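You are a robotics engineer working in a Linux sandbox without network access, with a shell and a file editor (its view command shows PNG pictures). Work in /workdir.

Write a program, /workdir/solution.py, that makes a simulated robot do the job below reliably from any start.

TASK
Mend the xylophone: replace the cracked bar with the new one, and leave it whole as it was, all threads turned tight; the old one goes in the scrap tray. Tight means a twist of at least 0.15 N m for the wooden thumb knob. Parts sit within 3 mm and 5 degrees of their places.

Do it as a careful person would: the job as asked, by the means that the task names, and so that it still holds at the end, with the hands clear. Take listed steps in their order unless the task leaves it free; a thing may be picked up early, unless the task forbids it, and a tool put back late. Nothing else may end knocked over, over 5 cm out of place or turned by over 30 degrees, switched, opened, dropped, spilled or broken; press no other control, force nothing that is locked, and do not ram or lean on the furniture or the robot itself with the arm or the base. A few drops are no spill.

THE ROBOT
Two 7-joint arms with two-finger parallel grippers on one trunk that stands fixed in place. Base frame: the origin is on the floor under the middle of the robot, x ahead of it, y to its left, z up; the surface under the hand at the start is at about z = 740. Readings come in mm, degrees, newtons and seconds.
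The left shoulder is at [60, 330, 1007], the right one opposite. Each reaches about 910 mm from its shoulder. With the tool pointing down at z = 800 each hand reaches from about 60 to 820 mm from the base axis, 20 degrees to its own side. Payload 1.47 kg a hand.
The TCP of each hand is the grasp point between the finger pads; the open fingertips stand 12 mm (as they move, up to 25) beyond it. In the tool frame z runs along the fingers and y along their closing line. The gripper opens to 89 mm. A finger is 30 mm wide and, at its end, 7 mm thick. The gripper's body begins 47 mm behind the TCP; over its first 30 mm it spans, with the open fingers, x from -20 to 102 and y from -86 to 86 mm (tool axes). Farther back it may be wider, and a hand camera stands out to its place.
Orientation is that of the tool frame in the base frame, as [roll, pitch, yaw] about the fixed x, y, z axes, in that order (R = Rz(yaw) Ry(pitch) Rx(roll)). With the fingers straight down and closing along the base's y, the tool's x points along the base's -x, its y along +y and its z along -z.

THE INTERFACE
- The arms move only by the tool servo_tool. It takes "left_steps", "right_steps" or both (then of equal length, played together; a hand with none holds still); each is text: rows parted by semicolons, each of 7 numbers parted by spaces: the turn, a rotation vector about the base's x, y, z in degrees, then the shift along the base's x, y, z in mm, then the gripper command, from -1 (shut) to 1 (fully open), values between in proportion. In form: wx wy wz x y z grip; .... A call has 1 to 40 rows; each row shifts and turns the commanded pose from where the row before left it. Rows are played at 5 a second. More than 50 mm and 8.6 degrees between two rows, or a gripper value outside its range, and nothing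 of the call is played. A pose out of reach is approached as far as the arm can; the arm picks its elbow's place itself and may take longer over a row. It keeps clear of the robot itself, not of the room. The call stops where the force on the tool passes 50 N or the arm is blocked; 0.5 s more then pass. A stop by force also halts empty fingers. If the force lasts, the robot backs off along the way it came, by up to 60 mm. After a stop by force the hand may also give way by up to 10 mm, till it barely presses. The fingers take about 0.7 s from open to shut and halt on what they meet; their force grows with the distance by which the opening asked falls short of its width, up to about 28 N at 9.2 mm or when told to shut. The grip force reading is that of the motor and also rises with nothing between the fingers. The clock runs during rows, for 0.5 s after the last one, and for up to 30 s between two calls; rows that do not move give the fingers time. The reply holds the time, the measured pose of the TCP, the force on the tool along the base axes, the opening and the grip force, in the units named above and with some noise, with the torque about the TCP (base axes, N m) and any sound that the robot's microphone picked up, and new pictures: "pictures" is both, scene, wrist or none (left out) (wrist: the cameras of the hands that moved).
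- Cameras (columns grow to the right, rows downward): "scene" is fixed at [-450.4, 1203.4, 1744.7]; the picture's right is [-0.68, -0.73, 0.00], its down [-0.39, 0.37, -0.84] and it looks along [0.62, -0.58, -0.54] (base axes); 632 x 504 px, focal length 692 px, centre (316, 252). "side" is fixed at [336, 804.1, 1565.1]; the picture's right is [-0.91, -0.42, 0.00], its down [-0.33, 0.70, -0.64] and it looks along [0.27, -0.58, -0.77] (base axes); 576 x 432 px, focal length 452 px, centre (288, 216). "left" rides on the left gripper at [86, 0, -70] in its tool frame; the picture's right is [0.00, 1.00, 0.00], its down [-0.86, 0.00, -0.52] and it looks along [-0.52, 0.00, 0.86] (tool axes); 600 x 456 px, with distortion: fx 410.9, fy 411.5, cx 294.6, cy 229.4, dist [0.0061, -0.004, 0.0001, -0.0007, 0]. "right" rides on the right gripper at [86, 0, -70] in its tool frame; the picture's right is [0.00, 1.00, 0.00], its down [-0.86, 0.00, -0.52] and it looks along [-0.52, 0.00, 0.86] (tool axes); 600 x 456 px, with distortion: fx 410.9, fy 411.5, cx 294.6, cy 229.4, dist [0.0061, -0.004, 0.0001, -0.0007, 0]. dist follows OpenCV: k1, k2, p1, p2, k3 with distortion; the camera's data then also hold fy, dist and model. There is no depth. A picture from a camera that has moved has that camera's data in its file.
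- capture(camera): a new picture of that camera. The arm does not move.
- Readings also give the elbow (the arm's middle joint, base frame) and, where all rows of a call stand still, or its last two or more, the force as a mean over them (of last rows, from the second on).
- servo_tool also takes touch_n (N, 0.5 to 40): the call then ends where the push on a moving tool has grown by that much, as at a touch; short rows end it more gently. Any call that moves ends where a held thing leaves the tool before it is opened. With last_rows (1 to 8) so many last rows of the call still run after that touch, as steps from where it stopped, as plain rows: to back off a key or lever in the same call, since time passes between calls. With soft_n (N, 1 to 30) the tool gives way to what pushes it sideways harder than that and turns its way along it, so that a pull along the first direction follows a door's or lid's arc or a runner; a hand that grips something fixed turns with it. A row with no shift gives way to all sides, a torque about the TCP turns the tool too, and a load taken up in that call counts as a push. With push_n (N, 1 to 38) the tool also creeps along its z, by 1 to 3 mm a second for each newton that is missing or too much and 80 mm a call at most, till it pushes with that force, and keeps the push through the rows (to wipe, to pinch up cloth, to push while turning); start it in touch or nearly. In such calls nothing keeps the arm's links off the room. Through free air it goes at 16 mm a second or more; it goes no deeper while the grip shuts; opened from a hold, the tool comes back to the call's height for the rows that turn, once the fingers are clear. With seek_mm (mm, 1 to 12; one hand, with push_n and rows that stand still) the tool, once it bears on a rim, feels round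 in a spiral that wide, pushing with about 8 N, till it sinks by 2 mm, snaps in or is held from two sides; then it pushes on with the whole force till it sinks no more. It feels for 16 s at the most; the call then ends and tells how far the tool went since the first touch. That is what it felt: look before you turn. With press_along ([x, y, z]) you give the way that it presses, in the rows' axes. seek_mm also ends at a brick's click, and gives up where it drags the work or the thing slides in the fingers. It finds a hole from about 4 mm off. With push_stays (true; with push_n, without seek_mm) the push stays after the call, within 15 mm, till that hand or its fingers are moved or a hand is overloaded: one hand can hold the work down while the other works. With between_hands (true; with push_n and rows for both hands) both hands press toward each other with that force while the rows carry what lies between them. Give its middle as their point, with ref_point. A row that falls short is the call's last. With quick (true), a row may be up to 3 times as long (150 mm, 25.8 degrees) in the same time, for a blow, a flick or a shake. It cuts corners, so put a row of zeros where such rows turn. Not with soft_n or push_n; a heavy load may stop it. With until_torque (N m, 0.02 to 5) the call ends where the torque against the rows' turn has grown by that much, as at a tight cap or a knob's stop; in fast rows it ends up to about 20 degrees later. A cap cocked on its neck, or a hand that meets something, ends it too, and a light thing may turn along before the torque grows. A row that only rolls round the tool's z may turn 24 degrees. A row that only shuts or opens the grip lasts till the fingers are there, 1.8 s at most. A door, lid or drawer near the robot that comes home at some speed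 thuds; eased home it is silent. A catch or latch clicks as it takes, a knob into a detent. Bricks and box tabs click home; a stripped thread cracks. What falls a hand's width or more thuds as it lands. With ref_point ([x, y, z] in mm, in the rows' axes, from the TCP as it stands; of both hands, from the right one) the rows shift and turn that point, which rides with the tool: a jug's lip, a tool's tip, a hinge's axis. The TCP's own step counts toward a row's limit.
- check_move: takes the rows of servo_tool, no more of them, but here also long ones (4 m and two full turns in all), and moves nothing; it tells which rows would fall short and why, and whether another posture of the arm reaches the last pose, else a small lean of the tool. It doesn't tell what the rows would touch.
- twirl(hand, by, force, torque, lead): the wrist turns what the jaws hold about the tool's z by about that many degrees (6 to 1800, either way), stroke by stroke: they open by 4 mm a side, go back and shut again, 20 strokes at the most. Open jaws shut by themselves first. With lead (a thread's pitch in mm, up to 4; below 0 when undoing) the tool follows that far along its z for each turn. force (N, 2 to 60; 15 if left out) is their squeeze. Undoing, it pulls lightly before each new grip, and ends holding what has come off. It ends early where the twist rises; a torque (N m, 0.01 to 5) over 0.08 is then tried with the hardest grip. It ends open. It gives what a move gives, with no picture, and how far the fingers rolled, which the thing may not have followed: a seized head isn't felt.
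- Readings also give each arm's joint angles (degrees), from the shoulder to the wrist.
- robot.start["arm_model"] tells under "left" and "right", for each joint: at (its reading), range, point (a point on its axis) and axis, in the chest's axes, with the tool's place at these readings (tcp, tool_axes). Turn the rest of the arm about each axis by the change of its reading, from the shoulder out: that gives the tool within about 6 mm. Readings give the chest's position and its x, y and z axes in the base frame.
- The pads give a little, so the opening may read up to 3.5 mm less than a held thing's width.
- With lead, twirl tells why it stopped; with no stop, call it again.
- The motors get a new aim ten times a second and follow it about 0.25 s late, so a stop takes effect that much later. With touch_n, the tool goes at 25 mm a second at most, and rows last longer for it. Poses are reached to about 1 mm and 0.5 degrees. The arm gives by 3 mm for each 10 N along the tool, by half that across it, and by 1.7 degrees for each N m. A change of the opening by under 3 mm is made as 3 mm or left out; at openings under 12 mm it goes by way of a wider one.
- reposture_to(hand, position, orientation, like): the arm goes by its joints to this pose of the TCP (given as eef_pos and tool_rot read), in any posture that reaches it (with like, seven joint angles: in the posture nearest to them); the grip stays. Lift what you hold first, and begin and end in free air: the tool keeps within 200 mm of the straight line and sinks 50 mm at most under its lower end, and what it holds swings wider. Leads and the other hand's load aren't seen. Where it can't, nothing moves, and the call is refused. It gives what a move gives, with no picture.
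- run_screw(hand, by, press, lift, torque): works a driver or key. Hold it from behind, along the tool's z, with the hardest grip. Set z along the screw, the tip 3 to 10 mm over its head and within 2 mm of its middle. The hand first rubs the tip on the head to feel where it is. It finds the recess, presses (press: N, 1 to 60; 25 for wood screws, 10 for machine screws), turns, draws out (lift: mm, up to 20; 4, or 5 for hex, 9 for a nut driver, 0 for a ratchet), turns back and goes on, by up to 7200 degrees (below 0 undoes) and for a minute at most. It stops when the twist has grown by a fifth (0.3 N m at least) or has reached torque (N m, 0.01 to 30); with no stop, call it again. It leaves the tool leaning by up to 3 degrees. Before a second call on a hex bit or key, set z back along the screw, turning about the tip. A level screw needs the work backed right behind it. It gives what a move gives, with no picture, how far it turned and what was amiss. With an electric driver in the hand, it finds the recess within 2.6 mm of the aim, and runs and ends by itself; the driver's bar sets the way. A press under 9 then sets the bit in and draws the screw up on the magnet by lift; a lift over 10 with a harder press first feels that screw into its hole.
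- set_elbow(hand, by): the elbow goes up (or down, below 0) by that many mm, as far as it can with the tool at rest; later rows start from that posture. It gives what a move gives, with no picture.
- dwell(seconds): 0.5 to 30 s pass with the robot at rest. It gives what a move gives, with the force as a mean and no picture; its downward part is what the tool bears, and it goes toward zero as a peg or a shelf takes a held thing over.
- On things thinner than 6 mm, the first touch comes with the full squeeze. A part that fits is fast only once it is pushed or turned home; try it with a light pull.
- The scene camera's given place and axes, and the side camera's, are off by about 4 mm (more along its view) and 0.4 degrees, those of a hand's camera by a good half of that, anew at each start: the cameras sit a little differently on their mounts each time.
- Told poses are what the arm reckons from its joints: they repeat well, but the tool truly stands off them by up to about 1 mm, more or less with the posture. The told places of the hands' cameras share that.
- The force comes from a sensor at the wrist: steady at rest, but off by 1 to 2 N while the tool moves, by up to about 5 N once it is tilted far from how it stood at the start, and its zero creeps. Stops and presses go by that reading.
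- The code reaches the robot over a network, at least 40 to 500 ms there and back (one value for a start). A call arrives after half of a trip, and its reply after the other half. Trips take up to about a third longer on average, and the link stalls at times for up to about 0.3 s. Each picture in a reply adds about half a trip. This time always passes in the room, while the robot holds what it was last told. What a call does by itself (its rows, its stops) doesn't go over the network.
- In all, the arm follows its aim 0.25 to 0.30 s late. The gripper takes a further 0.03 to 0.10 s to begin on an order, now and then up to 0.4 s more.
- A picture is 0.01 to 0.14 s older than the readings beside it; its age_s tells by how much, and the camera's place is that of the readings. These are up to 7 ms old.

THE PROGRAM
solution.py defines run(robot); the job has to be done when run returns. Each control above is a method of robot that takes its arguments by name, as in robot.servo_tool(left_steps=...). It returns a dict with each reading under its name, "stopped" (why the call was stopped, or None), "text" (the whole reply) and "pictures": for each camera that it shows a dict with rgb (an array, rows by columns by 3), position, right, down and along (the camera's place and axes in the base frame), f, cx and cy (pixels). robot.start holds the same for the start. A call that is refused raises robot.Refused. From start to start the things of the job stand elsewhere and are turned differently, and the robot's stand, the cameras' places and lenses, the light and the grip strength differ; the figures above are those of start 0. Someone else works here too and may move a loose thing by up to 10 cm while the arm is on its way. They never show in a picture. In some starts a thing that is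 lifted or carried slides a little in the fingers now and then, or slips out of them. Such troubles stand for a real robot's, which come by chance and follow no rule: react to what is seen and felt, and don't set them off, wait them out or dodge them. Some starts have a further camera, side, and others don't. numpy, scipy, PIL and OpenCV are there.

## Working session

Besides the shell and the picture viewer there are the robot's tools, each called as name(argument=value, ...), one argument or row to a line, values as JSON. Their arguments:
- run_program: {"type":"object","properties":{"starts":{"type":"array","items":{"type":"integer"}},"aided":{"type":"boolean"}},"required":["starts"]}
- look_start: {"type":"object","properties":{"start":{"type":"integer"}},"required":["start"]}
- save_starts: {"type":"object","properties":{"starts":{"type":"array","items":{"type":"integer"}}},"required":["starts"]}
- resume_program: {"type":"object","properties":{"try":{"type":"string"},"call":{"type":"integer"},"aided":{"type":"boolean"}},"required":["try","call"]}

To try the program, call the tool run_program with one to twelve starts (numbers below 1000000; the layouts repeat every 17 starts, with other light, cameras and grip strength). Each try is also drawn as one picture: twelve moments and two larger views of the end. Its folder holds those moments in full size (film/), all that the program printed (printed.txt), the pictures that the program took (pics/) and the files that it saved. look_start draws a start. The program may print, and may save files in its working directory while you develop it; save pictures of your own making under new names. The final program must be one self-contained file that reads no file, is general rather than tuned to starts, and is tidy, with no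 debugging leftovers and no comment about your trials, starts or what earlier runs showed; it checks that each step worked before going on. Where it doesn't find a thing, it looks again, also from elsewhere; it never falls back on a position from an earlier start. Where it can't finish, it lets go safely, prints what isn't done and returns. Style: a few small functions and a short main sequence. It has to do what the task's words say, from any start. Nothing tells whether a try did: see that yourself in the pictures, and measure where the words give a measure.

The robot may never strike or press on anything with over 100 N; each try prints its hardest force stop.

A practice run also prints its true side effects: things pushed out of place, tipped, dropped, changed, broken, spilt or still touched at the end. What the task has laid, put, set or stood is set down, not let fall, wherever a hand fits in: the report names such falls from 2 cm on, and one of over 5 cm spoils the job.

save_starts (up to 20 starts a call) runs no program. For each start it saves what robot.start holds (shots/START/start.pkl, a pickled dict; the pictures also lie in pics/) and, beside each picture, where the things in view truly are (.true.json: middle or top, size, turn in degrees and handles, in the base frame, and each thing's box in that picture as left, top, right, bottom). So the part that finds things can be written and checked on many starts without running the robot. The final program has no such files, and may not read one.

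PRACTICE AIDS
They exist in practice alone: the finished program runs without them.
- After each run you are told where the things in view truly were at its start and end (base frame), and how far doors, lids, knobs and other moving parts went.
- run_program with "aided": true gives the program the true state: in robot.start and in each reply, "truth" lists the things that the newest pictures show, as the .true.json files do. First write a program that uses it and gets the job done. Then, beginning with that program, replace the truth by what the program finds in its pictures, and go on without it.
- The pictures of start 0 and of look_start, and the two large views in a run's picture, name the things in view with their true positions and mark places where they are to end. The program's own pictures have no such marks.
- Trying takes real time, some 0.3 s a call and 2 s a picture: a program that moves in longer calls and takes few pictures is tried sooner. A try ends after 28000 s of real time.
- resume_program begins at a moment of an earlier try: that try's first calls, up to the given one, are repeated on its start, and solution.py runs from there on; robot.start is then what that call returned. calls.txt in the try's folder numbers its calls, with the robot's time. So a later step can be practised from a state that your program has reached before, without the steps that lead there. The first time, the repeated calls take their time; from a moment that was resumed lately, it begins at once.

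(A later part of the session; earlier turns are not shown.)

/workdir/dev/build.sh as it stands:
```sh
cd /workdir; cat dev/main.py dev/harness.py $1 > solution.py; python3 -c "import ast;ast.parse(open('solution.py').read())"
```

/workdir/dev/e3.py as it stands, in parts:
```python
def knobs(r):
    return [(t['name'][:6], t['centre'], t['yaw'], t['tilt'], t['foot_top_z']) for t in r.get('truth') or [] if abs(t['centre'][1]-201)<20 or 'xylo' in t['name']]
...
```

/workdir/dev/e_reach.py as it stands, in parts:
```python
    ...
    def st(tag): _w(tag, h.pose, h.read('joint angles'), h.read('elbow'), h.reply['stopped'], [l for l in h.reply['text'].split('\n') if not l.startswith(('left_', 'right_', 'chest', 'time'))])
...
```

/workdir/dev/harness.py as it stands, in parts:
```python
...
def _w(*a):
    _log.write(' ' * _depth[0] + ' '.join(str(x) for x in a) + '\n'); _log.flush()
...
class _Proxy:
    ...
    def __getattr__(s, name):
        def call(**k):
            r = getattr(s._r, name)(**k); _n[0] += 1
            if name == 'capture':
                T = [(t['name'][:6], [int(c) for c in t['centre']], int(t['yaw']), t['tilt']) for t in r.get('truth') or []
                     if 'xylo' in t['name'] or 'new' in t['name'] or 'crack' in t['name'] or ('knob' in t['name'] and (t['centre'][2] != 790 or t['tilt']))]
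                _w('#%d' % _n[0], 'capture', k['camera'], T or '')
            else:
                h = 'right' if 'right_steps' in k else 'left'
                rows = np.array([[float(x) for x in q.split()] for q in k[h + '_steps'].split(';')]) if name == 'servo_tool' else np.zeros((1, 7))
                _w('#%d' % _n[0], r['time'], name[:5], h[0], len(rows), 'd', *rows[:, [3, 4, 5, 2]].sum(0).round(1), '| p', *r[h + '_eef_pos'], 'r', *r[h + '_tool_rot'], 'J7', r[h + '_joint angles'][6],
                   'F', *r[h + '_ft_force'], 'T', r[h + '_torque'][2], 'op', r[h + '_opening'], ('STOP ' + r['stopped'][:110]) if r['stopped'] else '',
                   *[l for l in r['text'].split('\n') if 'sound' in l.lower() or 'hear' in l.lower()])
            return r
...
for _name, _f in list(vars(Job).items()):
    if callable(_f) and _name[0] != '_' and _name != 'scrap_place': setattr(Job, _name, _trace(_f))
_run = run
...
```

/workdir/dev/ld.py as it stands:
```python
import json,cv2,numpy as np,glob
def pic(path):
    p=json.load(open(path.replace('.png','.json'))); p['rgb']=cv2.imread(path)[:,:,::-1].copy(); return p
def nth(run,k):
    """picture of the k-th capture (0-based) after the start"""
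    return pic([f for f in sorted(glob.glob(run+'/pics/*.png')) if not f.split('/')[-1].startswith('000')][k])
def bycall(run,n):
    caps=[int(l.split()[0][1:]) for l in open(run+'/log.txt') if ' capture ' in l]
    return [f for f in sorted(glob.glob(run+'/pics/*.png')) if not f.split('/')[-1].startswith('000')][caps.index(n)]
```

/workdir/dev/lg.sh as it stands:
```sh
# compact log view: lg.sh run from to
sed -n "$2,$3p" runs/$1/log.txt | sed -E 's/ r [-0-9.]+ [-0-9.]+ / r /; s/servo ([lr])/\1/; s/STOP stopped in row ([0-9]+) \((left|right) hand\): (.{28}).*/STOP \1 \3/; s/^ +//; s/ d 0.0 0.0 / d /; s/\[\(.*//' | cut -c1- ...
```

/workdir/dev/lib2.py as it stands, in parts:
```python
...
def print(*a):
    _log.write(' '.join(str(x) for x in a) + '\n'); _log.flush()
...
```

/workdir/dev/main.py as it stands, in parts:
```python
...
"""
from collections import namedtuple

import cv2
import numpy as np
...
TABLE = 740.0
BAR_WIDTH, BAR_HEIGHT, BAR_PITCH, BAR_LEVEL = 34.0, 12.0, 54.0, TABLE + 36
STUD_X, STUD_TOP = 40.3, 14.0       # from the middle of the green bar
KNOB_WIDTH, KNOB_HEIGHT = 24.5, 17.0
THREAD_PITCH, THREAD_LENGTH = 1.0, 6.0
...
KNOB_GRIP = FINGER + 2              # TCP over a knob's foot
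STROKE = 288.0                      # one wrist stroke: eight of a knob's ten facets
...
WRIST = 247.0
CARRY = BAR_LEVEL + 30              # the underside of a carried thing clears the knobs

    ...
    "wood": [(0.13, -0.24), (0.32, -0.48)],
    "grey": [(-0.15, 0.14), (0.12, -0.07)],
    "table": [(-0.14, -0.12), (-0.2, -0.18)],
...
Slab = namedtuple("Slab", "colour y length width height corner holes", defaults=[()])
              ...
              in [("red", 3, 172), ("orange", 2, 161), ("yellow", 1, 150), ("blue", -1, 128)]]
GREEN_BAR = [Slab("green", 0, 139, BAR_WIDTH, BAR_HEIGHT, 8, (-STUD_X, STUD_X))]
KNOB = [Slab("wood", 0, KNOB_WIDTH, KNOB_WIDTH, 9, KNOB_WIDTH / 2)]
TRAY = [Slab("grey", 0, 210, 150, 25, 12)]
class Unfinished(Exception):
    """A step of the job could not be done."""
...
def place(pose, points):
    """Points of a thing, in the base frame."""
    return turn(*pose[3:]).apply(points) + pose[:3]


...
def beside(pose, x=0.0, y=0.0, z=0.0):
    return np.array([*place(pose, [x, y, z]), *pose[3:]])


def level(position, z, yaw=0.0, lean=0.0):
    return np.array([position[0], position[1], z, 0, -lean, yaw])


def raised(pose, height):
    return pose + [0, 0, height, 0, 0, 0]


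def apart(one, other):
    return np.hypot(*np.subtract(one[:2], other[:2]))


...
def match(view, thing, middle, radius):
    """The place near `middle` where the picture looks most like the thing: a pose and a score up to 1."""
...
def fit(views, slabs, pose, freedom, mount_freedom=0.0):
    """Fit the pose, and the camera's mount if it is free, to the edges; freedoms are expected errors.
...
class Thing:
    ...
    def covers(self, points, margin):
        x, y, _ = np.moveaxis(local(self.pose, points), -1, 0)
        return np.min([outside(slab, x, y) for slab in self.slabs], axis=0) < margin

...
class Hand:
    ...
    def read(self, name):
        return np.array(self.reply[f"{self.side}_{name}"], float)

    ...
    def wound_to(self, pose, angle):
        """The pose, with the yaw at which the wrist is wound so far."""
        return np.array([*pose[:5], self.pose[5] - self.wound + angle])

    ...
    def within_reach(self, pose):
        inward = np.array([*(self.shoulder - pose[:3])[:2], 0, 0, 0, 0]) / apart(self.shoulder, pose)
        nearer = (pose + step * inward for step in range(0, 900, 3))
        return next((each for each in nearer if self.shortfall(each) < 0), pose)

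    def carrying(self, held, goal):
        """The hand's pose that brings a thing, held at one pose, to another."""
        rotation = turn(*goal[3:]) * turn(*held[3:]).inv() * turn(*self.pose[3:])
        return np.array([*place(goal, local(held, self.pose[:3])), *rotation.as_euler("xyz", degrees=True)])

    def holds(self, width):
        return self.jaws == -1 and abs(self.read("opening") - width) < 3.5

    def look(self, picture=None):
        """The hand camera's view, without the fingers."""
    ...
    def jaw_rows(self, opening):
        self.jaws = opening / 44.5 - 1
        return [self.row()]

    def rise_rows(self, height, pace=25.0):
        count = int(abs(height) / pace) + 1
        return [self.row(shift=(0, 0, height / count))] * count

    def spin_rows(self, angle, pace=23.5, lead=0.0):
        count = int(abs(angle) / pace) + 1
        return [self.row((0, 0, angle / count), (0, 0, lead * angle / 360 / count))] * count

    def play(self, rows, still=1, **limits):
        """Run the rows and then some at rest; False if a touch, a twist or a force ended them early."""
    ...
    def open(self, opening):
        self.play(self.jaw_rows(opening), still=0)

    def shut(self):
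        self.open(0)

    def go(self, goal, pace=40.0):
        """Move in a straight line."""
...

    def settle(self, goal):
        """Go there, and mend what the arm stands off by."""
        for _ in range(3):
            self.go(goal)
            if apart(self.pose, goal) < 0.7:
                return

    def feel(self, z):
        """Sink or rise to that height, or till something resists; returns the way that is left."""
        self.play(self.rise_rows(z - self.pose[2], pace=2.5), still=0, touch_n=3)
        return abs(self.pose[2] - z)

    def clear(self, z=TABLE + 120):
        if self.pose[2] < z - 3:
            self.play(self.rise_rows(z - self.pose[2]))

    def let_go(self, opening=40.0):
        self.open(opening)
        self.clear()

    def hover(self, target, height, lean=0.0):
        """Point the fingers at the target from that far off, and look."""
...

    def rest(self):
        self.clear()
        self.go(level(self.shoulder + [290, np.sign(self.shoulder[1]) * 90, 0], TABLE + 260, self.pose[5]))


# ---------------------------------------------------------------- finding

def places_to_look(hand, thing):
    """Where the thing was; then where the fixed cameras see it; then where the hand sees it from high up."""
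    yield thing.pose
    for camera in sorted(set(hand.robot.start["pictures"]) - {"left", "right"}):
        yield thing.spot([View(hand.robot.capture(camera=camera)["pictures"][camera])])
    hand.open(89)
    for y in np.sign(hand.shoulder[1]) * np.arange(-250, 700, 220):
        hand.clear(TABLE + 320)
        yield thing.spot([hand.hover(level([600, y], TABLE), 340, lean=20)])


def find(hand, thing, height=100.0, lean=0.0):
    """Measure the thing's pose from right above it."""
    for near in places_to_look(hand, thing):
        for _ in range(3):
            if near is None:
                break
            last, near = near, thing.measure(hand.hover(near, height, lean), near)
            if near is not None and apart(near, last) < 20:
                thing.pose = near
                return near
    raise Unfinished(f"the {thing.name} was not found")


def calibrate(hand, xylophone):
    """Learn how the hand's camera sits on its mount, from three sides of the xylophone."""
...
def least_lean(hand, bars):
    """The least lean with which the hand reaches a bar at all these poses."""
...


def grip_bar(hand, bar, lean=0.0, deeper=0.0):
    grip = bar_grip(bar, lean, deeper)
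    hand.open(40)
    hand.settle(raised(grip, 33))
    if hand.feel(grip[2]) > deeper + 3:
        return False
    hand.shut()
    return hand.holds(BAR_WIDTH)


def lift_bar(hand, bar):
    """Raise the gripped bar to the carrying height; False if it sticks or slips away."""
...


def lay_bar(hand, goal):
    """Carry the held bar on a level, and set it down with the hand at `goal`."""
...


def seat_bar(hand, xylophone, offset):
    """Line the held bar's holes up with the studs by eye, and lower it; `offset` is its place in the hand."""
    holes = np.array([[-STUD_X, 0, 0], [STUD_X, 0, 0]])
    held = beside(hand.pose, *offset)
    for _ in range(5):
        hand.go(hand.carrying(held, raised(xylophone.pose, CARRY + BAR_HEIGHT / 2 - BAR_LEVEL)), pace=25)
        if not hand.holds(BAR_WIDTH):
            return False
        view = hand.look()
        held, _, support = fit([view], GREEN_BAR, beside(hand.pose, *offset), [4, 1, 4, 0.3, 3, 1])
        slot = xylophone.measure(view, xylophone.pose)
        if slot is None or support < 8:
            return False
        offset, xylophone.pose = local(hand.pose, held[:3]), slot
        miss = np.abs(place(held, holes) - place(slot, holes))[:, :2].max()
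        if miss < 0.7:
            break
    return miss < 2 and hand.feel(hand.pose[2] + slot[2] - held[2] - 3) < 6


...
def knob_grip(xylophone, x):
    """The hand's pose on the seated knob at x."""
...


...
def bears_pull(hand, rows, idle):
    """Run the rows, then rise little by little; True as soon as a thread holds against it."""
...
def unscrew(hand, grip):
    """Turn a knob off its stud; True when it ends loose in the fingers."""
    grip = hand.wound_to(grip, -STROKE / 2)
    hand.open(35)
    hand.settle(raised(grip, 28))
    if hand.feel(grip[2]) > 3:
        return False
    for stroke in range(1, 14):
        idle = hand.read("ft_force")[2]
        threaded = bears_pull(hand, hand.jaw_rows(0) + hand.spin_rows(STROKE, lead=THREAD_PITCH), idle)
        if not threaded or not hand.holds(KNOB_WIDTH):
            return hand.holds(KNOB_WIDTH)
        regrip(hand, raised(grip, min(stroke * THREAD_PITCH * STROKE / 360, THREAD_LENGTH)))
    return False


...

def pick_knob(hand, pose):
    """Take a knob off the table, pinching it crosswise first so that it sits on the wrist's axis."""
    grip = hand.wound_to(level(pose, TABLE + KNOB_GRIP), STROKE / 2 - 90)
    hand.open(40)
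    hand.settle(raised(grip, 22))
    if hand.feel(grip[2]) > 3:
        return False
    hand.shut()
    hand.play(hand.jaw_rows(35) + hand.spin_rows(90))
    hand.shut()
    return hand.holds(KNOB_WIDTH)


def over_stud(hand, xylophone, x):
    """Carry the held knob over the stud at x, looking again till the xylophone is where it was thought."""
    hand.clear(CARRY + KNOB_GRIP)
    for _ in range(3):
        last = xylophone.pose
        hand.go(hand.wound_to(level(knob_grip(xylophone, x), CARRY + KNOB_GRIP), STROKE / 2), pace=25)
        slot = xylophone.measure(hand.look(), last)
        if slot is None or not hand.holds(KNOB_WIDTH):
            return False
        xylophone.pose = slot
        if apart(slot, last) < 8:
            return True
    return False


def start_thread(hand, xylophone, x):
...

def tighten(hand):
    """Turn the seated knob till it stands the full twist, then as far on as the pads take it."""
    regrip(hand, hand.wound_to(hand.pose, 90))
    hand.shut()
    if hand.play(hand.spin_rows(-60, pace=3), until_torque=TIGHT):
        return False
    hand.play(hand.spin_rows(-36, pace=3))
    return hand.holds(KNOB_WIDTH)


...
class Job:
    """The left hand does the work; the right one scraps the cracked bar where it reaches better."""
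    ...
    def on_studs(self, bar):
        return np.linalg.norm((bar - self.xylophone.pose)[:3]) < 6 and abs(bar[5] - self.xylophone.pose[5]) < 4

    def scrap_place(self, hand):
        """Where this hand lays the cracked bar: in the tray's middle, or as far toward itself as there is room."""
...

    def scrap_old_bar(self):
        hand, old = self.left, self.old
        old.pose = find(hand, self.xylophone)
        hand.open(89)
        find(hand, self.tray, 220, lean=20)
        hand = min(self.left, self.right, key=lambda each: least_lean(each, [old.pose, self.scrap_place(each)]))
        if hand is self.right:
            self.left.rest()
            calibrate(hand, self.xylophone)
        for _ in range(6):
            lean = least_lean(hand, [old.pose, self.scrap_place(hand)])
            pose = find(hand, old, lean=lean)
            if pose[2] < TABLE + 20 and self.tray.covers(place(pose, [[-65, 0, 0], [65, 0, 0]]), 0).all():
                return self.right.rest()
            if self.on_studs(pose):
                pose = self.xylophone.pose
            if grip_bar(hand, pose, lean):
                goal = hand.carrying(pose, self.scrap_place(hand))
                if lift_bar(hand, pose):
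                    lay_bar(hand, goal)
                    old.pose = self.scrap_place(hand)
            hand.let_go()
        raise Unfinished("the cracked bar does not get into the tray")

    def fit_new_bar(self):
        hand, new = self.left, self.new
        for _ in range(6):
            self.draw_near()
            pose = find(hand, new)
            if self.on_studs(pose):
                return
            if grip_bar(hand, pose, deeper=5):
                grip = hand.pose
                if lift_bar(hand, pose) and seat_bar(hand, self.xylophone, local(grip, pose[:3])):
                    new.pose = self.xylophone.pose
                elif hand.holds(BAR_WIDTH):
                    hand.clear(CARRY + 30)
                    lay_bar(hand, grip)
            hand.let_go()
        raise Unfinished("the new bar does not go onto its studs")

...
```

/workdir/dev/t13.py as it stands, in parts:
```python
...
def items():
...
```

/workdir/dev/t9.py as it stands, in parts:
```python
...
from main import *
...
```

View /workdir/dev/a.png

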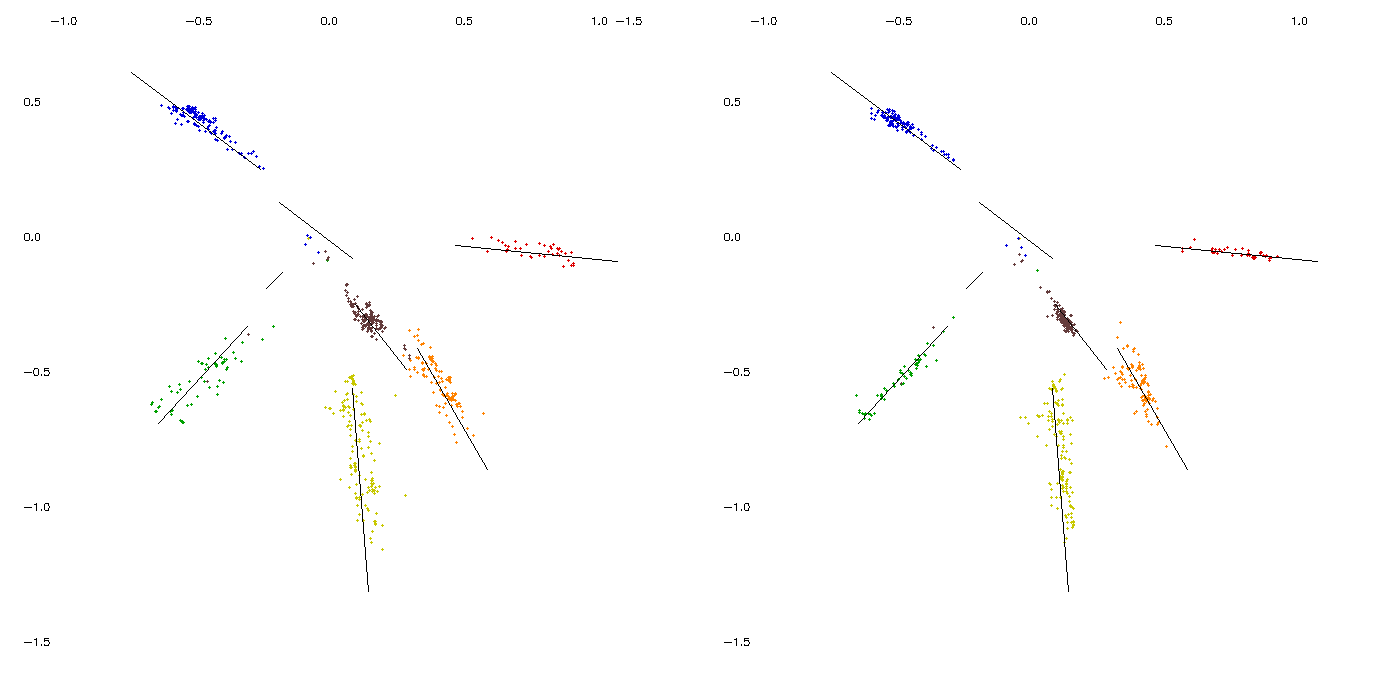

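```bash
cd /workdir && python3 - <<'E'
s=open('dev/main.py').read()
def rep(a,b,n=1):
    global s
    assert s.count(a)>=1,(a,s.count(a))
    s=s.replace(a,b)
def between(a,b,new):
    global s
    s=s[:s.index(a)]+new+s[s.index(b):]
rep('"grey": [(-0.15, 0.14), (0.12, -0.07)]','"grey": [(-0.08, 0.07), (0.03, -0.02)]')
between('    def settle(','    def feel(','''    def settle(self, goal):
        """Go there, and mend what the arm stands off by; False if it does not get there."""
        for _ in range(3):
            self.go(goal)
            if apart(self.pose, goal) < 0.7:
                break
        return apart(self.pose, goal) < 1.5

''')
between('    def rest(','\n\n# ---------------------------------------------------------------- finding','''    def rest(self):
        self.clear()
        self.go(level(self.shoulder + [400, np.sign(self.shoulder[1]) * 100, 0], TABLE + 260, self.pose[5]))

    def unwind(self):
        """Stand aside, and take the plain elbow-up posture that leaves room at every joint."""
        self.rest()
        with suppress(self.robot.Refused):
            self.reply = self.robot.reposture_to(hand=self.side, position=self.pose[:3].tolist(),
                                                 orientation=[180, 0, 0], like=PLAIN_POSTURE)
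''')
rep('from collections import namedtuple\n','from collections import namedtuple\nfrom contextlib import suppress\n')
rep('CARRY = BAR_LEVEL','PLAIN_POSTURE = [-15, -15, 0, 120, 0, 75, -15]\nCARRY = BAR_LEVEL')
rep('''    hand.open(89)
    for y in np.sign''','''    if hand.jaws > -1:
        hand.open(89)
    for y in np.sign''')
rep('''    """Measure the thing's pose from right above it."""
''','''    """Measure the thing's pose from right above it."""
    if hand.jaws > -1 and abs(hand.read("joint angles")[0]) > 110:
        hand.unwind()
''')
rep('''    for _ in range(3):
        middle = find(hand, xylophone, 120)''','''    hand.unwind()
    for _ in range(3):
        middle = find(hand, xylophone, 120)''')
rep('''    hand.settle(raised(grip, 33))
    if hand.feel(grip[2]) > deeper + 3:
''','''    if not hand.settle(raised(grip, 33)) or hand.feel(grip[2]) > deeper + 3:
''')
rep('''    hand.settle(raised(grip, 28))
    if hand.feel(grip[2]) > 3:
''','''    if not hand.settle(raised(grip, 28)) or hand.feel(grip[2]) > 3:
''')
between('def pick_knob(','def tighten(','''def pick_knob(hand, pose):
    """Take a knob off the table, pinching it crosswise first so that it sits on the wrist's axis."""
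    grip = level(pose, TABLE + KNOB_GRIP, -90)
    hand.open(40)
    if not hand.settle(raised(grip, 22)) or hand.feel(grip[2]) > 3:
        return False
    hand.shut()
    hand.play(hand.jaw_rows(35) + hand.spin_rows(90))
    hand.shut()
    return hand.holds(KNOB_WIDTH)


def start_thread(hand, xylophone, x):
    """Press the held knob on the stud at x and give it a first stroke; True once it has caught."""
    for nudge in ((0, 0), (0, 0), (2, 0), (-2, 0), (0, 2), (0, -2)):
        find(hand, xylophone, CARRY + KNOB_GRIP - BAR_LEVEL)
        start = hand.wound_to(beside(knob_grip(xylophone, x), *nudge, THREAD_LENGTH), STROKE / 2)
        if not hand.settle(raised(start, 18)) or not hand.holds(KNOB_WIDTH):
            return False
        idle = hand.read("ft_force")[2]
        if hand.feel(start[2] - 4) > 1.5:
            stroke = hand.rise_rows(-2) + hand.spin_rows(-STROKE, lead=THREAD_PITCH) + hand.rise_rows(2)
            if bears_pull(hand, stroke, idle):
                return True
    return False


''')
rep('''        self.clear()
        self.go(self.within_reach(beside(level(target, target[2], target[5], lean), z=height)))
''','''        goal = self.within_reach(beside(level(target, target[2], target[5], lean), z=height))
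        self.clear(min(goal[2], TABLE + 120))
        self.go(goal)
''')
open('dev/main.py','w').write(s)
h=open('dev/harness.py').read()
h=h.replace("'J7', r[h + '_joint angles'][6],","'J', *[int(r[h + '_joint angles'][j]) for j in (0, 1, 2, 6)],")
h=h.replace("h = 'right' if 'right_steps' in k else 'left'","h = 'right' if 'right_steps' in k or k.get('hand') == 'right' else 'left'")
h=h.replace("if 'sound' in l.lower() or 'hear' in l.lower()]","if 'sound' in l.lower() or 'hear' in l.lower() or 'out of reach' in l]")
h=h.replace("r = getattr(s._r, name)(**k); _n[0] += 1","_n[0] += 1\n            try: r = getattr(s._r, name)(**k)\n            except s.Refused as e: _w('REFUSED', name, e); raise")
h=h.replace("_name != 'scrap_place'","_name not in ('scrap_place', 'on_studs')")
open('dev/harness.py','w').write(h)
E
cat > dev/t14.py <<'E'
# replay logged close measurements through the current vision code
import sys,re,pickle; sys.path.insert(0,'dev')
from main import *
from ld import *
np.set_printoptions(precision=1,suppress=True,linewidth=150)
class R: pass
num=lambda s:np.array([float(x) for x in re.findall(r'-?\d+\.?\d*',s)])
res={}
for run in sorted(sum((glob.glob('runs/'+a) for a in sys.argv[1:]),[])):
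    r=R(); r.start=pickle.load(open('shots/0/start.pkl','rb')); j=Job(r)
    th={'xylophone':j.xylophone,'new bar':j.new,'cracked bar':j.old,'scrap tray':j.tray,'knob':j.knobs[STUD_X]}
    files=[f for f in sorted(glob.glob(run+'/pics/*.png')) if not f.split('/')[-1].startswith('000')]; k=-1; st={}; L=open(run+'/log.txt').read().split('\n'); cnt={}
    for i,l in enumerate(L):
        m=re.search(r'(servo|repos) ([lr]) .*\| p (\S+ \S+ \S+) r (\S+ \S+ \S+) .* op (\S+)',l)
        if m: st[m[2]]=(num(m[3]),num(m[4]),float(m[5]))
        if ' capture ' in l: k+=1; cam=l.split()[2]
        m=re.search(r'< match \(pic(\d+), (.*)\) = \(\[(.*)\], (.*)\)',l)
        if m and m[1]!='0' and cam in('left','right') and '< fit' in L[i+1]:
            cnt[m[2]]=cnt.get(m[2],0)+1
            if m[2]=='xylophone' and cnt[m[2]]%4!=1: continue
            h=getattr(j,cam); p,ro,op=st[cam[0]]; h.reply={cam+'_eef_pos':p,cam+'_tool_rot':ro,cam+'_opening':op}
            f=re.search(r'= \(\[(.*)\], \[(.*)\], (.*)\)',L[i+1]); h.mount=num(f[2]); v=h.look(pic(files[k])); t=th[m[2]]
            pose,score=match(v,t,num(m[3]),40 if m[2]=='knob' else 130); pose,_,sup=fit([v],t.slabs,pose,t.freedom)
            res.setdefault(m[2],[]).append((round(float(score),2),round(float(sup)),float(m[4]),round(float(f[3])),round(float(np.linalg.norm((pose-num(f[1]))[:3])),1),run[9:],m[1]))
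for n,a in res.items():
    print(n,len(a),'median',np.median([x[:5] for x in a],axis=0).tolist()); print('  low score',sorted(a)[:3]); print('  low support',sorted(a,key=lambda x:x[1])[:3]); print('  moved',sorted(a,key=lambda x:-x[4])[:2])
E
python3 dev/t14.py '018_*'; python3 dev/t9.py | cut -c1-100 | awk '{print}' | head -20
```

```text
xylophone 60 median [0.37, 58.5, 0.36, 58.0, 0.1]
  low score [(0.16, 24, 0.16, 24, 0.1, 'start5', '178'), (0.17, 21, 0.17, 35, 0.4, 'start1', '453'), (0.2, 20, 0.2, 20, 0.1, 'start1', '213')]
  low support [(0.2, 20, 0.2, 20, 0.1, 'start1', '213'), (0.17, 21, 0.17, 35, 0.4, 'start1', '453'), (0.26, 22, 0.27, 22, 0.2, 'start7', '175')]
  moved [(0.17, 21, 0.17, 35, 0.4, 'start1', '453'), (0.25, 45, 0.24, 44, 0.3, 'start8', '138')]
new bar 31 median [0.91, 59.0, 0.91, 60.0, 0.1]
  low score [(0.84, 25, 0.86, 25, 0.2, 'start2', '147'), (0.84, 31, 0.85, 31, 0.3, 'start9', '153'), (0.84, 37, 0.84, 37, 0.2, 'start5', '165')]
  low support [(0.84, 25, 0.86, 25, 0.2, 'start2', '147'), (0.87, 25, 0.87, 25, 0.2, 'start7', '160'), (0.86, 28, 0.85, 28, 0.1, 'start1', '170')]
  moved [(0.87, 40, 0.86, 38, 0.3, 'start8', '145'), (0.84, 31, 0.85, 31, 0.3, 'start9', '153')]
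knob 51 median [0.97, 18.0, 0.97, 18.0, 0.2]
  low score [(0.69, 9, 0.68, 9, 0.2, 'start8', '197'), (0.89, 18, 0.97, 18, 0.2, 'start8', '218'), (0.95, 14, 0.97, 17, 0.2, 'start5', '54')]
  low support [(0.69, 9, 0.68, 9, 0.2, 'start8', '197'), (0.95, 14, 0.97, 17, 0.2, 'start5', '54'), (0.97, 15, 0.97, 15, 0.2, 'start10', '73')]
  moved [(0.98, 18, 0.97, 18, 0.2, 'start1', '174'), (0.99, 18, 0.98, 18, 0.2, 'start1', '244')]
scrap tray 15 median [0.68, 72.0, 0.66, 72.0, 0.2]
  low score [(0.54, 0, 0.54, 0, 0.7, 'start5', '104'), (0.54, 0, 0.54, 0, 1.3, 'start5', '107'), (0.54, 42, 0.54, 0, 24.5, 'start5', '110')]
  low support [(0.54, 0, 0.54, 0, 0.7, 'start5', '104'), (0.54, 0, 0.54, 0, 1.3, 'start5', '107'), (0.55, 7, 0.54, 4, 0.5, 'start5', '116')]
  moved [(0.54, 42, 0.54, 0, 24.5, 'start5', '110'), (0.54, 0, 0.54, 0, 1.3, 'start5', '107')]
cracked bar 28 median [0.76, 59.5, 0.75, 59.5, 0.2]
  low score [(0.69, 66, 0.69, 66, 0.2, 'start4', '156'), (0.71, 24, 0.52, 39, 5.5, 'start9', '116'), (0.72, 41, 0.71, 44, 0.2, 'start7', '129')]
  low support [(0.77, 24, 0.78, 51, 2.2, 'start2', '116'), (0.71, 24, 0.52, 39, 5.5, 'start9', '116'), (0.76, 30, 0.77, 44, 1.8, 'start1', '127')]
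  moved [(0.74, 31, 0.75, 43, 6.9, 'start8', '108'), (0.71, 24, 0.52, 39, 5.5, 'start9', '116')]
0  | [-312.   42.]  -90 0.36 | [ -15. -306.]    6 0.92 | [ -49. -314.]  -84 0.62 | [  45. -314.]  -4
1  | [-304.  202.]  -90 0.34 | [ -16. -290.]    0 0.96 | [ -16. -316.]   -6 0.65 | [-58. 618.]   36 
2  | [-310.  248.]  -90 0.14 | [  -4. -296.]  -12 0.97 | [  -4. -279.]  -12 0.92 | [   4. -262.]   -
3  | [-300.  240.]  -90 0.34 | [ -12. -304.]    6 0.78 | [ -20. -295.]    6 0.90 | [  22. -295.]   8
4  | [-45. 439.]   30 0.03 | [ -12. -308.]   18 0.98 | [  -3. -291.]   18 0.95 | [  -3. -291.]   18 
5  | [-312.  269.]  -90 0.22 | [ -15. -300.]   -6 0.96 | [ -23. -308.]   -6 0.98 | [ -15. -300.]   -
6  | [-304.  260.]  -90 0.40 | [ -24. -309.]  -12 0.97 | [  18. -343.]   84 0.65 | [  52. -284.]  -8
7  | [-312.  331.]  -90 0.36 | [  -6. -289.]   -6 0.84 | [  19. -298.]   84 0.63 | [ -23. -281.]   -
8  | [ -99. -230.]  -36 0.00 | [  -6. -297.]  -12 0.92 | [ -49. -323.]   84 0.61 | [ -15. -297.]  -1
9  | [-303. -130.]  -90 0.41 | [   2. -308.]    0 0.89 | [  -6. -291.]   -6 0.62 | [  28. -291.]   8
10  | [-304.  262.]  -90 0.36 | [ -16. -290.]   -6 0.87 | [ -41. -273.]   84 0.62 | [ -24. -290.]   
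11  | [-78. 567.]   18 0.00 | [ -10. -316.]    6 1.00 | [ -19. -290.]    6 0.60 | [  -2. -307.]    6
12  | [  -4. -302.]    0 0.30 | [  -4. -310.]    0 0.82 | [-191.   12.]   84 0.20 | [ -21. -302.]   
13  | [-305.  -40.]  -90 0.39 | [   0. -311.]    6 0.79 | [  17. -320.]  -78 0.53 | [  17. -320.]  -
14  | [ -19. -273.]  -12 0.00 | [ -27. -307.]    0 0.98 | [ -27. -307.]    0 1.00 | [ -36. -307.]   
15  | [-312.    8.]  -90 0.34 | [  11. -298.]    6 0.76 | [  19. -289.]  -84 0.61 | [  -6. -289.]   
16  | [-303.  159.]  -90 0.21 | [  -6. -300.]  -18 0.87 | [ -15. -291.]  -18 0.95 | [ -23. -300.]  -
```

```bash
cd /workdir && cat > dev/sumry.py <<'E'
# compact summary of runs: false steps, odd stops, sounds, true jumps of things
import sys,re,glob,ast,numpy as np
for run in sorted(sum((glob.glob('runs/'+a) for a in sys.argv[1:]),[]),key=lambda r:int(r.split('start')[1])):
    L=open(run+'/log.txt').read().split('\n'); out=[]; call=0; jm=0; pos={}
    for i,l in enumerate(L):
        m=re.match(r'\s*#(\d+)',l)
        if m: call=int(m[1])
        m=re.search(r' J (-?\d+) ',l)
        if m and 'servo l' in l and call>4: jm=max(jm,abs(int(m[1])))
        m=re.match(r'\s*< (\w+)  = False',l)
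        if m and m[1]!='on_studs': out.append(f'{m[1]}=F@{call}')
        if 'STOP' in l and 'changed by as much' not in l and 'torque grew' not in l: out.append(f'@{call} '+re.sub(r'stopped in row \d+ \(\w+ hand\): ','',l[l.index('STOP'):])[:60])
        if re.search('sound|hear',l): out.append(f'@{call} '+l[re.search('sound|hear',l).start():][:40])
        if 'out of reach' in l: out.append(f'reach@{call}')
        if 'REFUSED' in l or 'Traceback' in l: out.append(f'@{call} '+l.strip()[:80])
        if 'capture s' in l: out.append(f'search@{call}')
        if ' repos ' in l and call>6: out.append(f'repos{l.split()[3]}@{call}')
        if '> slide (' in l: out.append(f'slide@{call}')
    print(run[5:],'J1max',jm,'|',' '.join(out[:14]),'...' if len(out)>14 else '')
E
python3 dev/sumry.py '018_*'; grep -n "capture" runs/018_start8/log.txt | sed -n '17,30p' | cut -c1-260 | sed -E "s/\('toy xy[^)]*\),? ?//; s/\('new[^)]*\),? ?//"
```

```text
018_start1 J1max 0 | slide@13 @150 STOP the held thing left the tool; the commanded pose is now lift_bar=F@150 over_stud=F@195 start_thread=F@195 over_stud=F@235 start_thread=F@235 start_thread=F@318 start_thread=F@403 start_thread=F@471 
018_start2 J1max 0 |  
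018_start3 J1max 0 | search@110 search@113 
018_start4 J1max 0 | lift_bar=F@141 lift_bar=F@151 
018_start5 J1max 0 | search@105 search@108 
018_start6 J1max 0 |  
018_start7 J1max 0 | slide@13 slide@270 
018_start8 J1max 0 | over_stud=F@158 start_thread=F@158 over_stud=F@176 start_thread=F@176 pick_knob=F@191 over_stud=F@209 start_thread=F@209 over_stud=F@227 start_thread=F@227 
018_start9 J1max 0 |  
018_start10 J1max 0 | search@10 search@11 slide@23 unscrew=F@86 unscrew=F@100 unscrew=F@115 
018_start13 J1max 0 | slide@13 slide@259 
018_start15 J1max 0 | slide@13 start_thread=F@222 slide@230 start_thread=F@306 start_thread=F@372 start_thread=F@438 start_thread=F@512 
216:  #120 capture left [('wooden', [512, 170, 748], 53, 0), ('wooden', [513, 230, 748], 50, 0)]
221:  #123 capture left [('wooden', [512, 170, 748], 53, 0), ('wooden', [513, 230, 748], 50, 0)]
232:   #127 capture left [('wooden', [512, 170, 748], 53, 0), ('wooden', [513, 230, 748], 50, 0)]
239:  #129 capture left [('wooden', [512, 170, 748], 53, 0), ('wooden', [513, 230, 748], 50, 0)]
256:  #136 capture left [('wooden', [512, 170, 748], 53, 0), ('wooden', [513, 230, 748], 50, 0)]
261:  #138 capture left [('wooden', [512, 170, 748], 53, 0), ('wooden', [513, 230, 748], 50, 0)]
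272:   #143 capture left [('wooden', [512, 170, 748], 53, 0), ('wooden', [513, 230, 748], 50, 0)]
279:  #145 capture left [('wooden', [512, 170, 748], 53, 0), ('wooden', [513, 230, 748], 50, 0)]
290:   #147 capture left [('wooden', [512, 170, 748], 53, 0), ('wooden', [513, 230, 748], 50, 0)]
297:  #149 capture left [('wooden', [512, 170, 748], 53, 0), ('wooden', [513, 230, 748], 50, 0)]
313:   #158 capture left [('wooden', [512, 170, 748], 53, 0), ('wooden', [683, 199, 815], 50, 0)]
327:   #165 capture left [('wooden', [512, 170, 748], 53, 0), ('wooden', [514, 229, 748], 50, 0)]
334:  #167 capture left [('wooden', [512, 170, 748], 53, 0), ('wooden', [514, 229, 748], 50, 0)]
350:   #176 capture left [('wooden', [512, 170, 748], 53, 0), ('wooden', [682, 199, 814], 50, 0)]
```

```bash
cd /workdir && n=$(grep -n "#185 " runs/018_start8/log.txt | cut -d: -f1); sed -n "$n,$((n+30))p" runs/018_start8/log.txt | grep -v "match\|[<>] draw\|> find" | sed -E "s/\('toy xy[^)]*\),? ?//; s/\('new[^)]*\),? ?//; s/ r [-0-9.]+ [-0-9.]+ / r /; s/^ +//" | cut -c1-130; echo; n=$(grep -n "#147 " runs/018_start1/log.txt | cut -d: -f1); sed -n "$n,$((n+32))p" runs/018_start1/log.txt | grep -v "match\|[<>] draw\|> find\|red, or" | sed -E "s/\('toy xy[^)]*\),? ?//; s/\('wood[^)]*\),? ?//g; s/ r [-0-9.]+ [-0-9.]+ / r /; s/^ +//" | cut -c1-130
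```

```text
#185 capture left [('wooden', [512, 170, 748], 53, 0), ('wooden', [515, 229, 748], 50, 0)]
< fit ((pic185), (wood)) = ([516.5 228. 748. -0. 0. 0. ], [-2.5 -0.9 1.6 0.2 0. 0.1], 18.00)
< find  = [516.5 228. 748. -0. 0. 0. ]
> pick_knob (left, [516.5 228. 748. -0. 0. 0. ]) 
#186 420.0 servo l 1 d 0.0 0.0 0.0 0.0 | p 514.9 228.8 847.7 r -0.2 J7 61.4 F -0.5 0.1 0.5 T 0.0 op 39.6 
#187 421.4 servo l 3 d 1.6 -0.8 -58.7 -7.5 | p 516.3 227.5 788.7 r -7.7 J7 54.2 F -0.4 -0.1 0.7 T 0.01 op 39.6 
#188 424.0 servo l 9 d 0.0 0.0 -21.7 0.0 | p 516.7 227.7 767.7 r -7.6 J7 54.2 F -0.6 -0.1 0.7 T 0.01 op 39.6 
#189 425.4 servo l 1 d 0.0 0.0 0.0 0.0 | p 516.7 227.6 767.8 r -7.6 J7 54.2 F -0.7 -0.1 0.6 T 0.0 op 0.0 
#190 427.8 servo l 6 d 0.0 0.0 0.0 90.0 | p 516.8 228.4 767.3 r 82.6 J7 144.0 F -0.6 -0.2 0.6 T 0.0 op 34.8 
#191 429.2 servo l 1 d 0.0 0.0 0.0 0.0 | p 516.1 228.1 767.1 r 82.5 J7 144.0 F -0.6 0.1 0.8 T 0.0 op 0.0 
< pick_knob  = False
#192 430.6 servo l 1 d 0.0 0.0 0.0 0.0 | p 516.9 228.5 767.3 r 82.5 J7 143.9 F -0.5 -0.1 0.7 T 0.01 op 40.0 
#193 432.5 servo l 5 d 0.0 0.0 92.7 0.0 | p 516.8 227.9 860.9 r 82.5 J7 144.2 F -0.7 0.0 0.3 T 0.01 op 40.0 
#194 435.7 servo l 12 d 126.4 -29.8 15.0 -82.0 | p 643.0 198.1 875.6 r 0.5 J7 50.9 F -0.3 0.2 0.6 T 0.0 op 40.0 
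#195 capture left [('wooden', [512, 170, 748], 53, 0), ('wooden', [477, 293, 748], 50, 0)]
< fit ((pic195), (red, orange, yellow, blue)) = ([643.1 198.2 775.9 -0. 0. 0.6], [-2.5 -0.9 1.6 0.2 0. 0.1], 61.26)
< find  = [643.1 198.2 775.9 -0. 0. 0.6]
#196 438.4 servo l 5 d -126.5 29.9 -27.6 -0.5 | p 515.7 228.3 848.1 r 0.1 J7 62.3 F -0.3 0.0 0.8 T 0.01 op 40.0 
#197 capture left [('wooden', [512, 170, 748], 53, 0), ('wooden', [477, 293, 748], 50, 0)]
< fit ((pic197), (wood)) = ([479.2 292.6 748. 0. 0. 0. ], [-2.5 -0.9 1.6 0.2 0. 0.1], 9.25)
#198 440.2 servo l 2 d 0.0 0.0 11.9 0.0 | p 516.7 228.4 860.2 r 0.2 J7 62.2 F -0.4 0.4 0.7 T 0.0 op 40.0 
#199 441.6 servo l 3 d -37.5 64.2 -12.2 -0.2 | p 479.0 292.3 847.7 r -0.2 J7 57.3 F -0.5 -0.4 0.8 T 0.0 op 40.0 
#200 capture left [('wooden', [512, 170, 748], 53, 0), ('wooden', [477, 293, 748], 50, 0)]

#147 376.4 servo l 2 d -0.9 -0.0 0.3 0.2 | p 667.3 364.4 806.3 r -9.6 J7 16.4 F 0.1 -0.5 0.2 T -0.02 op 40.4 
#148 380.1 servo l 14 d 0.0 0.0 -33.4 0.0 | p 667.0 364.1 772.3 r -9.6 J7 17.4 F -0.3 -0.2 0.5 T -0.01 op 40.4 
#149 381.4 servo l 1 d 0.0 0.0 0.0 0.0 | p 667.0 364.2 772.6 r -9.6 J7 17.4 F -0.2 -0.3 0.7 T -0.01 op 34.0 
< grip_bar  = True
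> lift_bar (left, [667.5 364. 757.4 -0. 0.4 -9.9]) 
#150 386.2 servo l 22 d 0.0 0.0 54.6 0.0 | p 667.1 364.3 824.5 r -9.6 J7 15.6 F 0.1 -0.3 0.5 T -0.01 op 0.0 STOP stopped in row 21
< lift_bar  = False
#151 387.7 servo l 1 d 0.0 0.0 0.0 0.0 | p 667.0 364.3 824.4 r -9.6 J7 15.5 F -0.1 0.0 0.1 T -0.02 op 40.0 
#152 389.2 servo l 3 d 0.0 0.0 35.6 0.0 | p 666.8 364.4 860.9 r -9.6 J7 14.5 F 0.3 -0.2 0.4 T -0.02 op 40.0 
#153 392.2 servo l 10 d -12.0 -333.1 15.4 9.4 | p 655.7 30.9 875.4 r -0.4 J7 47.9 F -0.1 -0.4 0.5 T -0.02 op 40.0 
#154 capture left [('new ba', [666, 372, 758], -84, 0), ]
< find  = [655. 31.5 776.2 0.1 0. -0.3]
#155 396.2 servo l 10 d 11.8 333.1 -18.0 -9.5 | p 667.2 364.3 857.7 r -9.7 J7 15.0 F -0.4 -0.4 0.7 T -0.02 op 40.0 
#156 capture left [('new ba', [666, 372, 758], -84, 0), ]
< fit ((pic156), (green)) = ([665.4 371.5 755.9 0.1 1.2 6.2], [1.6 1. 3.5 0.3 0.1 0. ], 68.25)
< find  = [665.4 371.5 755.9 0.1 1.2 6.2]
> on_studs (_, [665.4 371.5 755.9 0.1 1.2 6.2]) 
< on_studs  = False
> grip_bar (left, [665.4 371.5 755.9 0.1 1.2 6.2]) {'deeper': 5}
#157 398.0 servo l 1 d 0.0 0.0 0.0 0.0 | p 667.3 364.3 857.7 r -9.8 J7 15.0 F 0.2 -0.2 0.3 T -0.02 op 40.0 
#158 399.8 servo l 4 d -1.6 7.2 -53.3 16.0 | p 665.1 371.5 804.3 r 6.3 J7 31.1 F 0.3 -0.1 0.5 T -0.01 op 40.0 
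#159 403.6 servo l 14 d 0.0 0.0 -32.9 0.0 | p 665.5 371.4 776.0 r 6.3 J7 32.0 F -0.1 -0.2 1.1 T -0.02 op 40.0 STOP stopped in row 
#160 404.8 servo l 1 d 0.0 0.0 0.0 0.0 | p 665.3 371.2 776.6 r 6.2 J7 32.0 F -0.1 -0.3 3.0 T -0.01 op 34.0 
< grip_bar  = True
> lift_bar (left, [665.4 371.5 755.9 0.1 1.2 6.2]) 
#161 410.3 servo l 23 d 0.0 0.0 56.1 0.0 | p 665.7 371.6 831.0 r 6.3 J7 30.4 F -0.1 -0.3 -0.2 T -0.02 op 34.0 
```

```bash
cd /workdir && python3 - <<'E'
s=open('dev/main.py').read()
def rep(a,b,n=1):
    global s
    assert s.count(a)>=1,(a,s.count(a))
    s=s.replace(a,b)
def between(a,b,new):
    global s
    s=s[:s.index(a)]+new+s[s.index(b):]
rep('''GREEN_BAR = [Slab("green", 0, 139, BAR_WIDTH, BAR_HEIGHT, 8, (-STUD_X, STUD_X))]
''','''GREEN_BAR = [Slab("green", 0, 139, BAR_WIDTH, BAR_HEIGHT, 8)]
HELD_BAR = [GREEN_BAR[0]._replace(holes=(-STUD_X, STUD_X))]
''')
rep('fit([view], GREEN_BAR, beside','fit([view], HELD_BAR, beside')
rep('''        return np.linalg.norm((bar - self.xylophone.pose)[:3]) < 6 and abs(bar[5] - self.xylophone.pose[5]) < 4
''','''        return (np.abs(bar - self.xylophone.pose) < [4, 3, 7, 5, 7, 4]).all()
''')
between('    def scrap_old_bar(','    def fit_new_bar(','''    def scrapping_hand(self):
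        """The hand that reaches both the cracked bar and the tray with the least lean, made ready."""
        self.old.pose = find(self.left, self.xylophone)
        if self.tray.pose is not None:
            left, right = (least_lean(hand, [self.old.pose, self.scrap_place(hand)]) for hand in (self.left, self.right))
            if left <= right:
                return self.left
        self.left.rest()
        calibrate(self.right, self.xylophone)
        return self.right

    def scrap_old_bar(self):
        hand, old = self.scrapping_hand(), self.old
        for _ in range(6):
            hand.open(89)
            find(hand, self.tray, 220, lean=20)
            lean = least_lean(hand, [old.pose, self.scrap_place(hand)])
            pose = find(hand, old, lean=lean)
            if pose[2] < TABLE + 18 and self.tray.covers(place(pose, [[-65, 0, 0], [65, 0, 0]]), 0).all():
                return self.right.rest()
            if self.on_studs(pose):
                pose = self.xylophone.pose
            if grip_bar(hand, pose, lean):
                goal = hand.carrying(pose, self.scrap_place(hand))
                if lift_bar(hand, pose):
                    lay_bar(hand, goal)
                    old.pose = self.scrap_place(hand)
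            hand.let_go()
        raise Unfinished("the cracked bar does not get into the tray")

''')
open('dev/main.py','w').write(s)
E
sh dev/build.sh; sed -i 's/ r \[-0-9.\]+ \[-0-9.\]+ \/ r \//XX/' dev/lg.sh; cat dev/lg.sh | tail -1 | cut -c1-120
```

```text
sed -n "$2,$3p" runs/$1/log.txt | sed -E 's/XX; s/servo ([lr])/\1/; s/STOP stopped in row ([0-9]+) \((left|right) hand\)
```

```bash
cd /workdir && cat > dev/lg.sh <<'E'
# compact log view: lg.sh run from to [width]
sed -n "$2,$3p" runs/$1/log.txt | sed -E 's/ r [-0-9.]+ [-0-9.]+ / r /; s/servo ([lr])/\1/; s/STOP stopped in row ([0-9]+) \((left|right) hand\): (.{28}).*/STOP \1 \3/; s/^ +//; s/ d 0.0 0.0 / d /; s/\[\(.*//' | cut -c1-${4:-150}
E
sh dev/build.sh && python3 -c "
import sys; sys.path.insert(0,'dev'); import main; print('ok')" && grep -c "scrapping_hand" solution.py; ls runs | tail -3
```

```text
ok
2
018_start8
018_start9
019_start10
```

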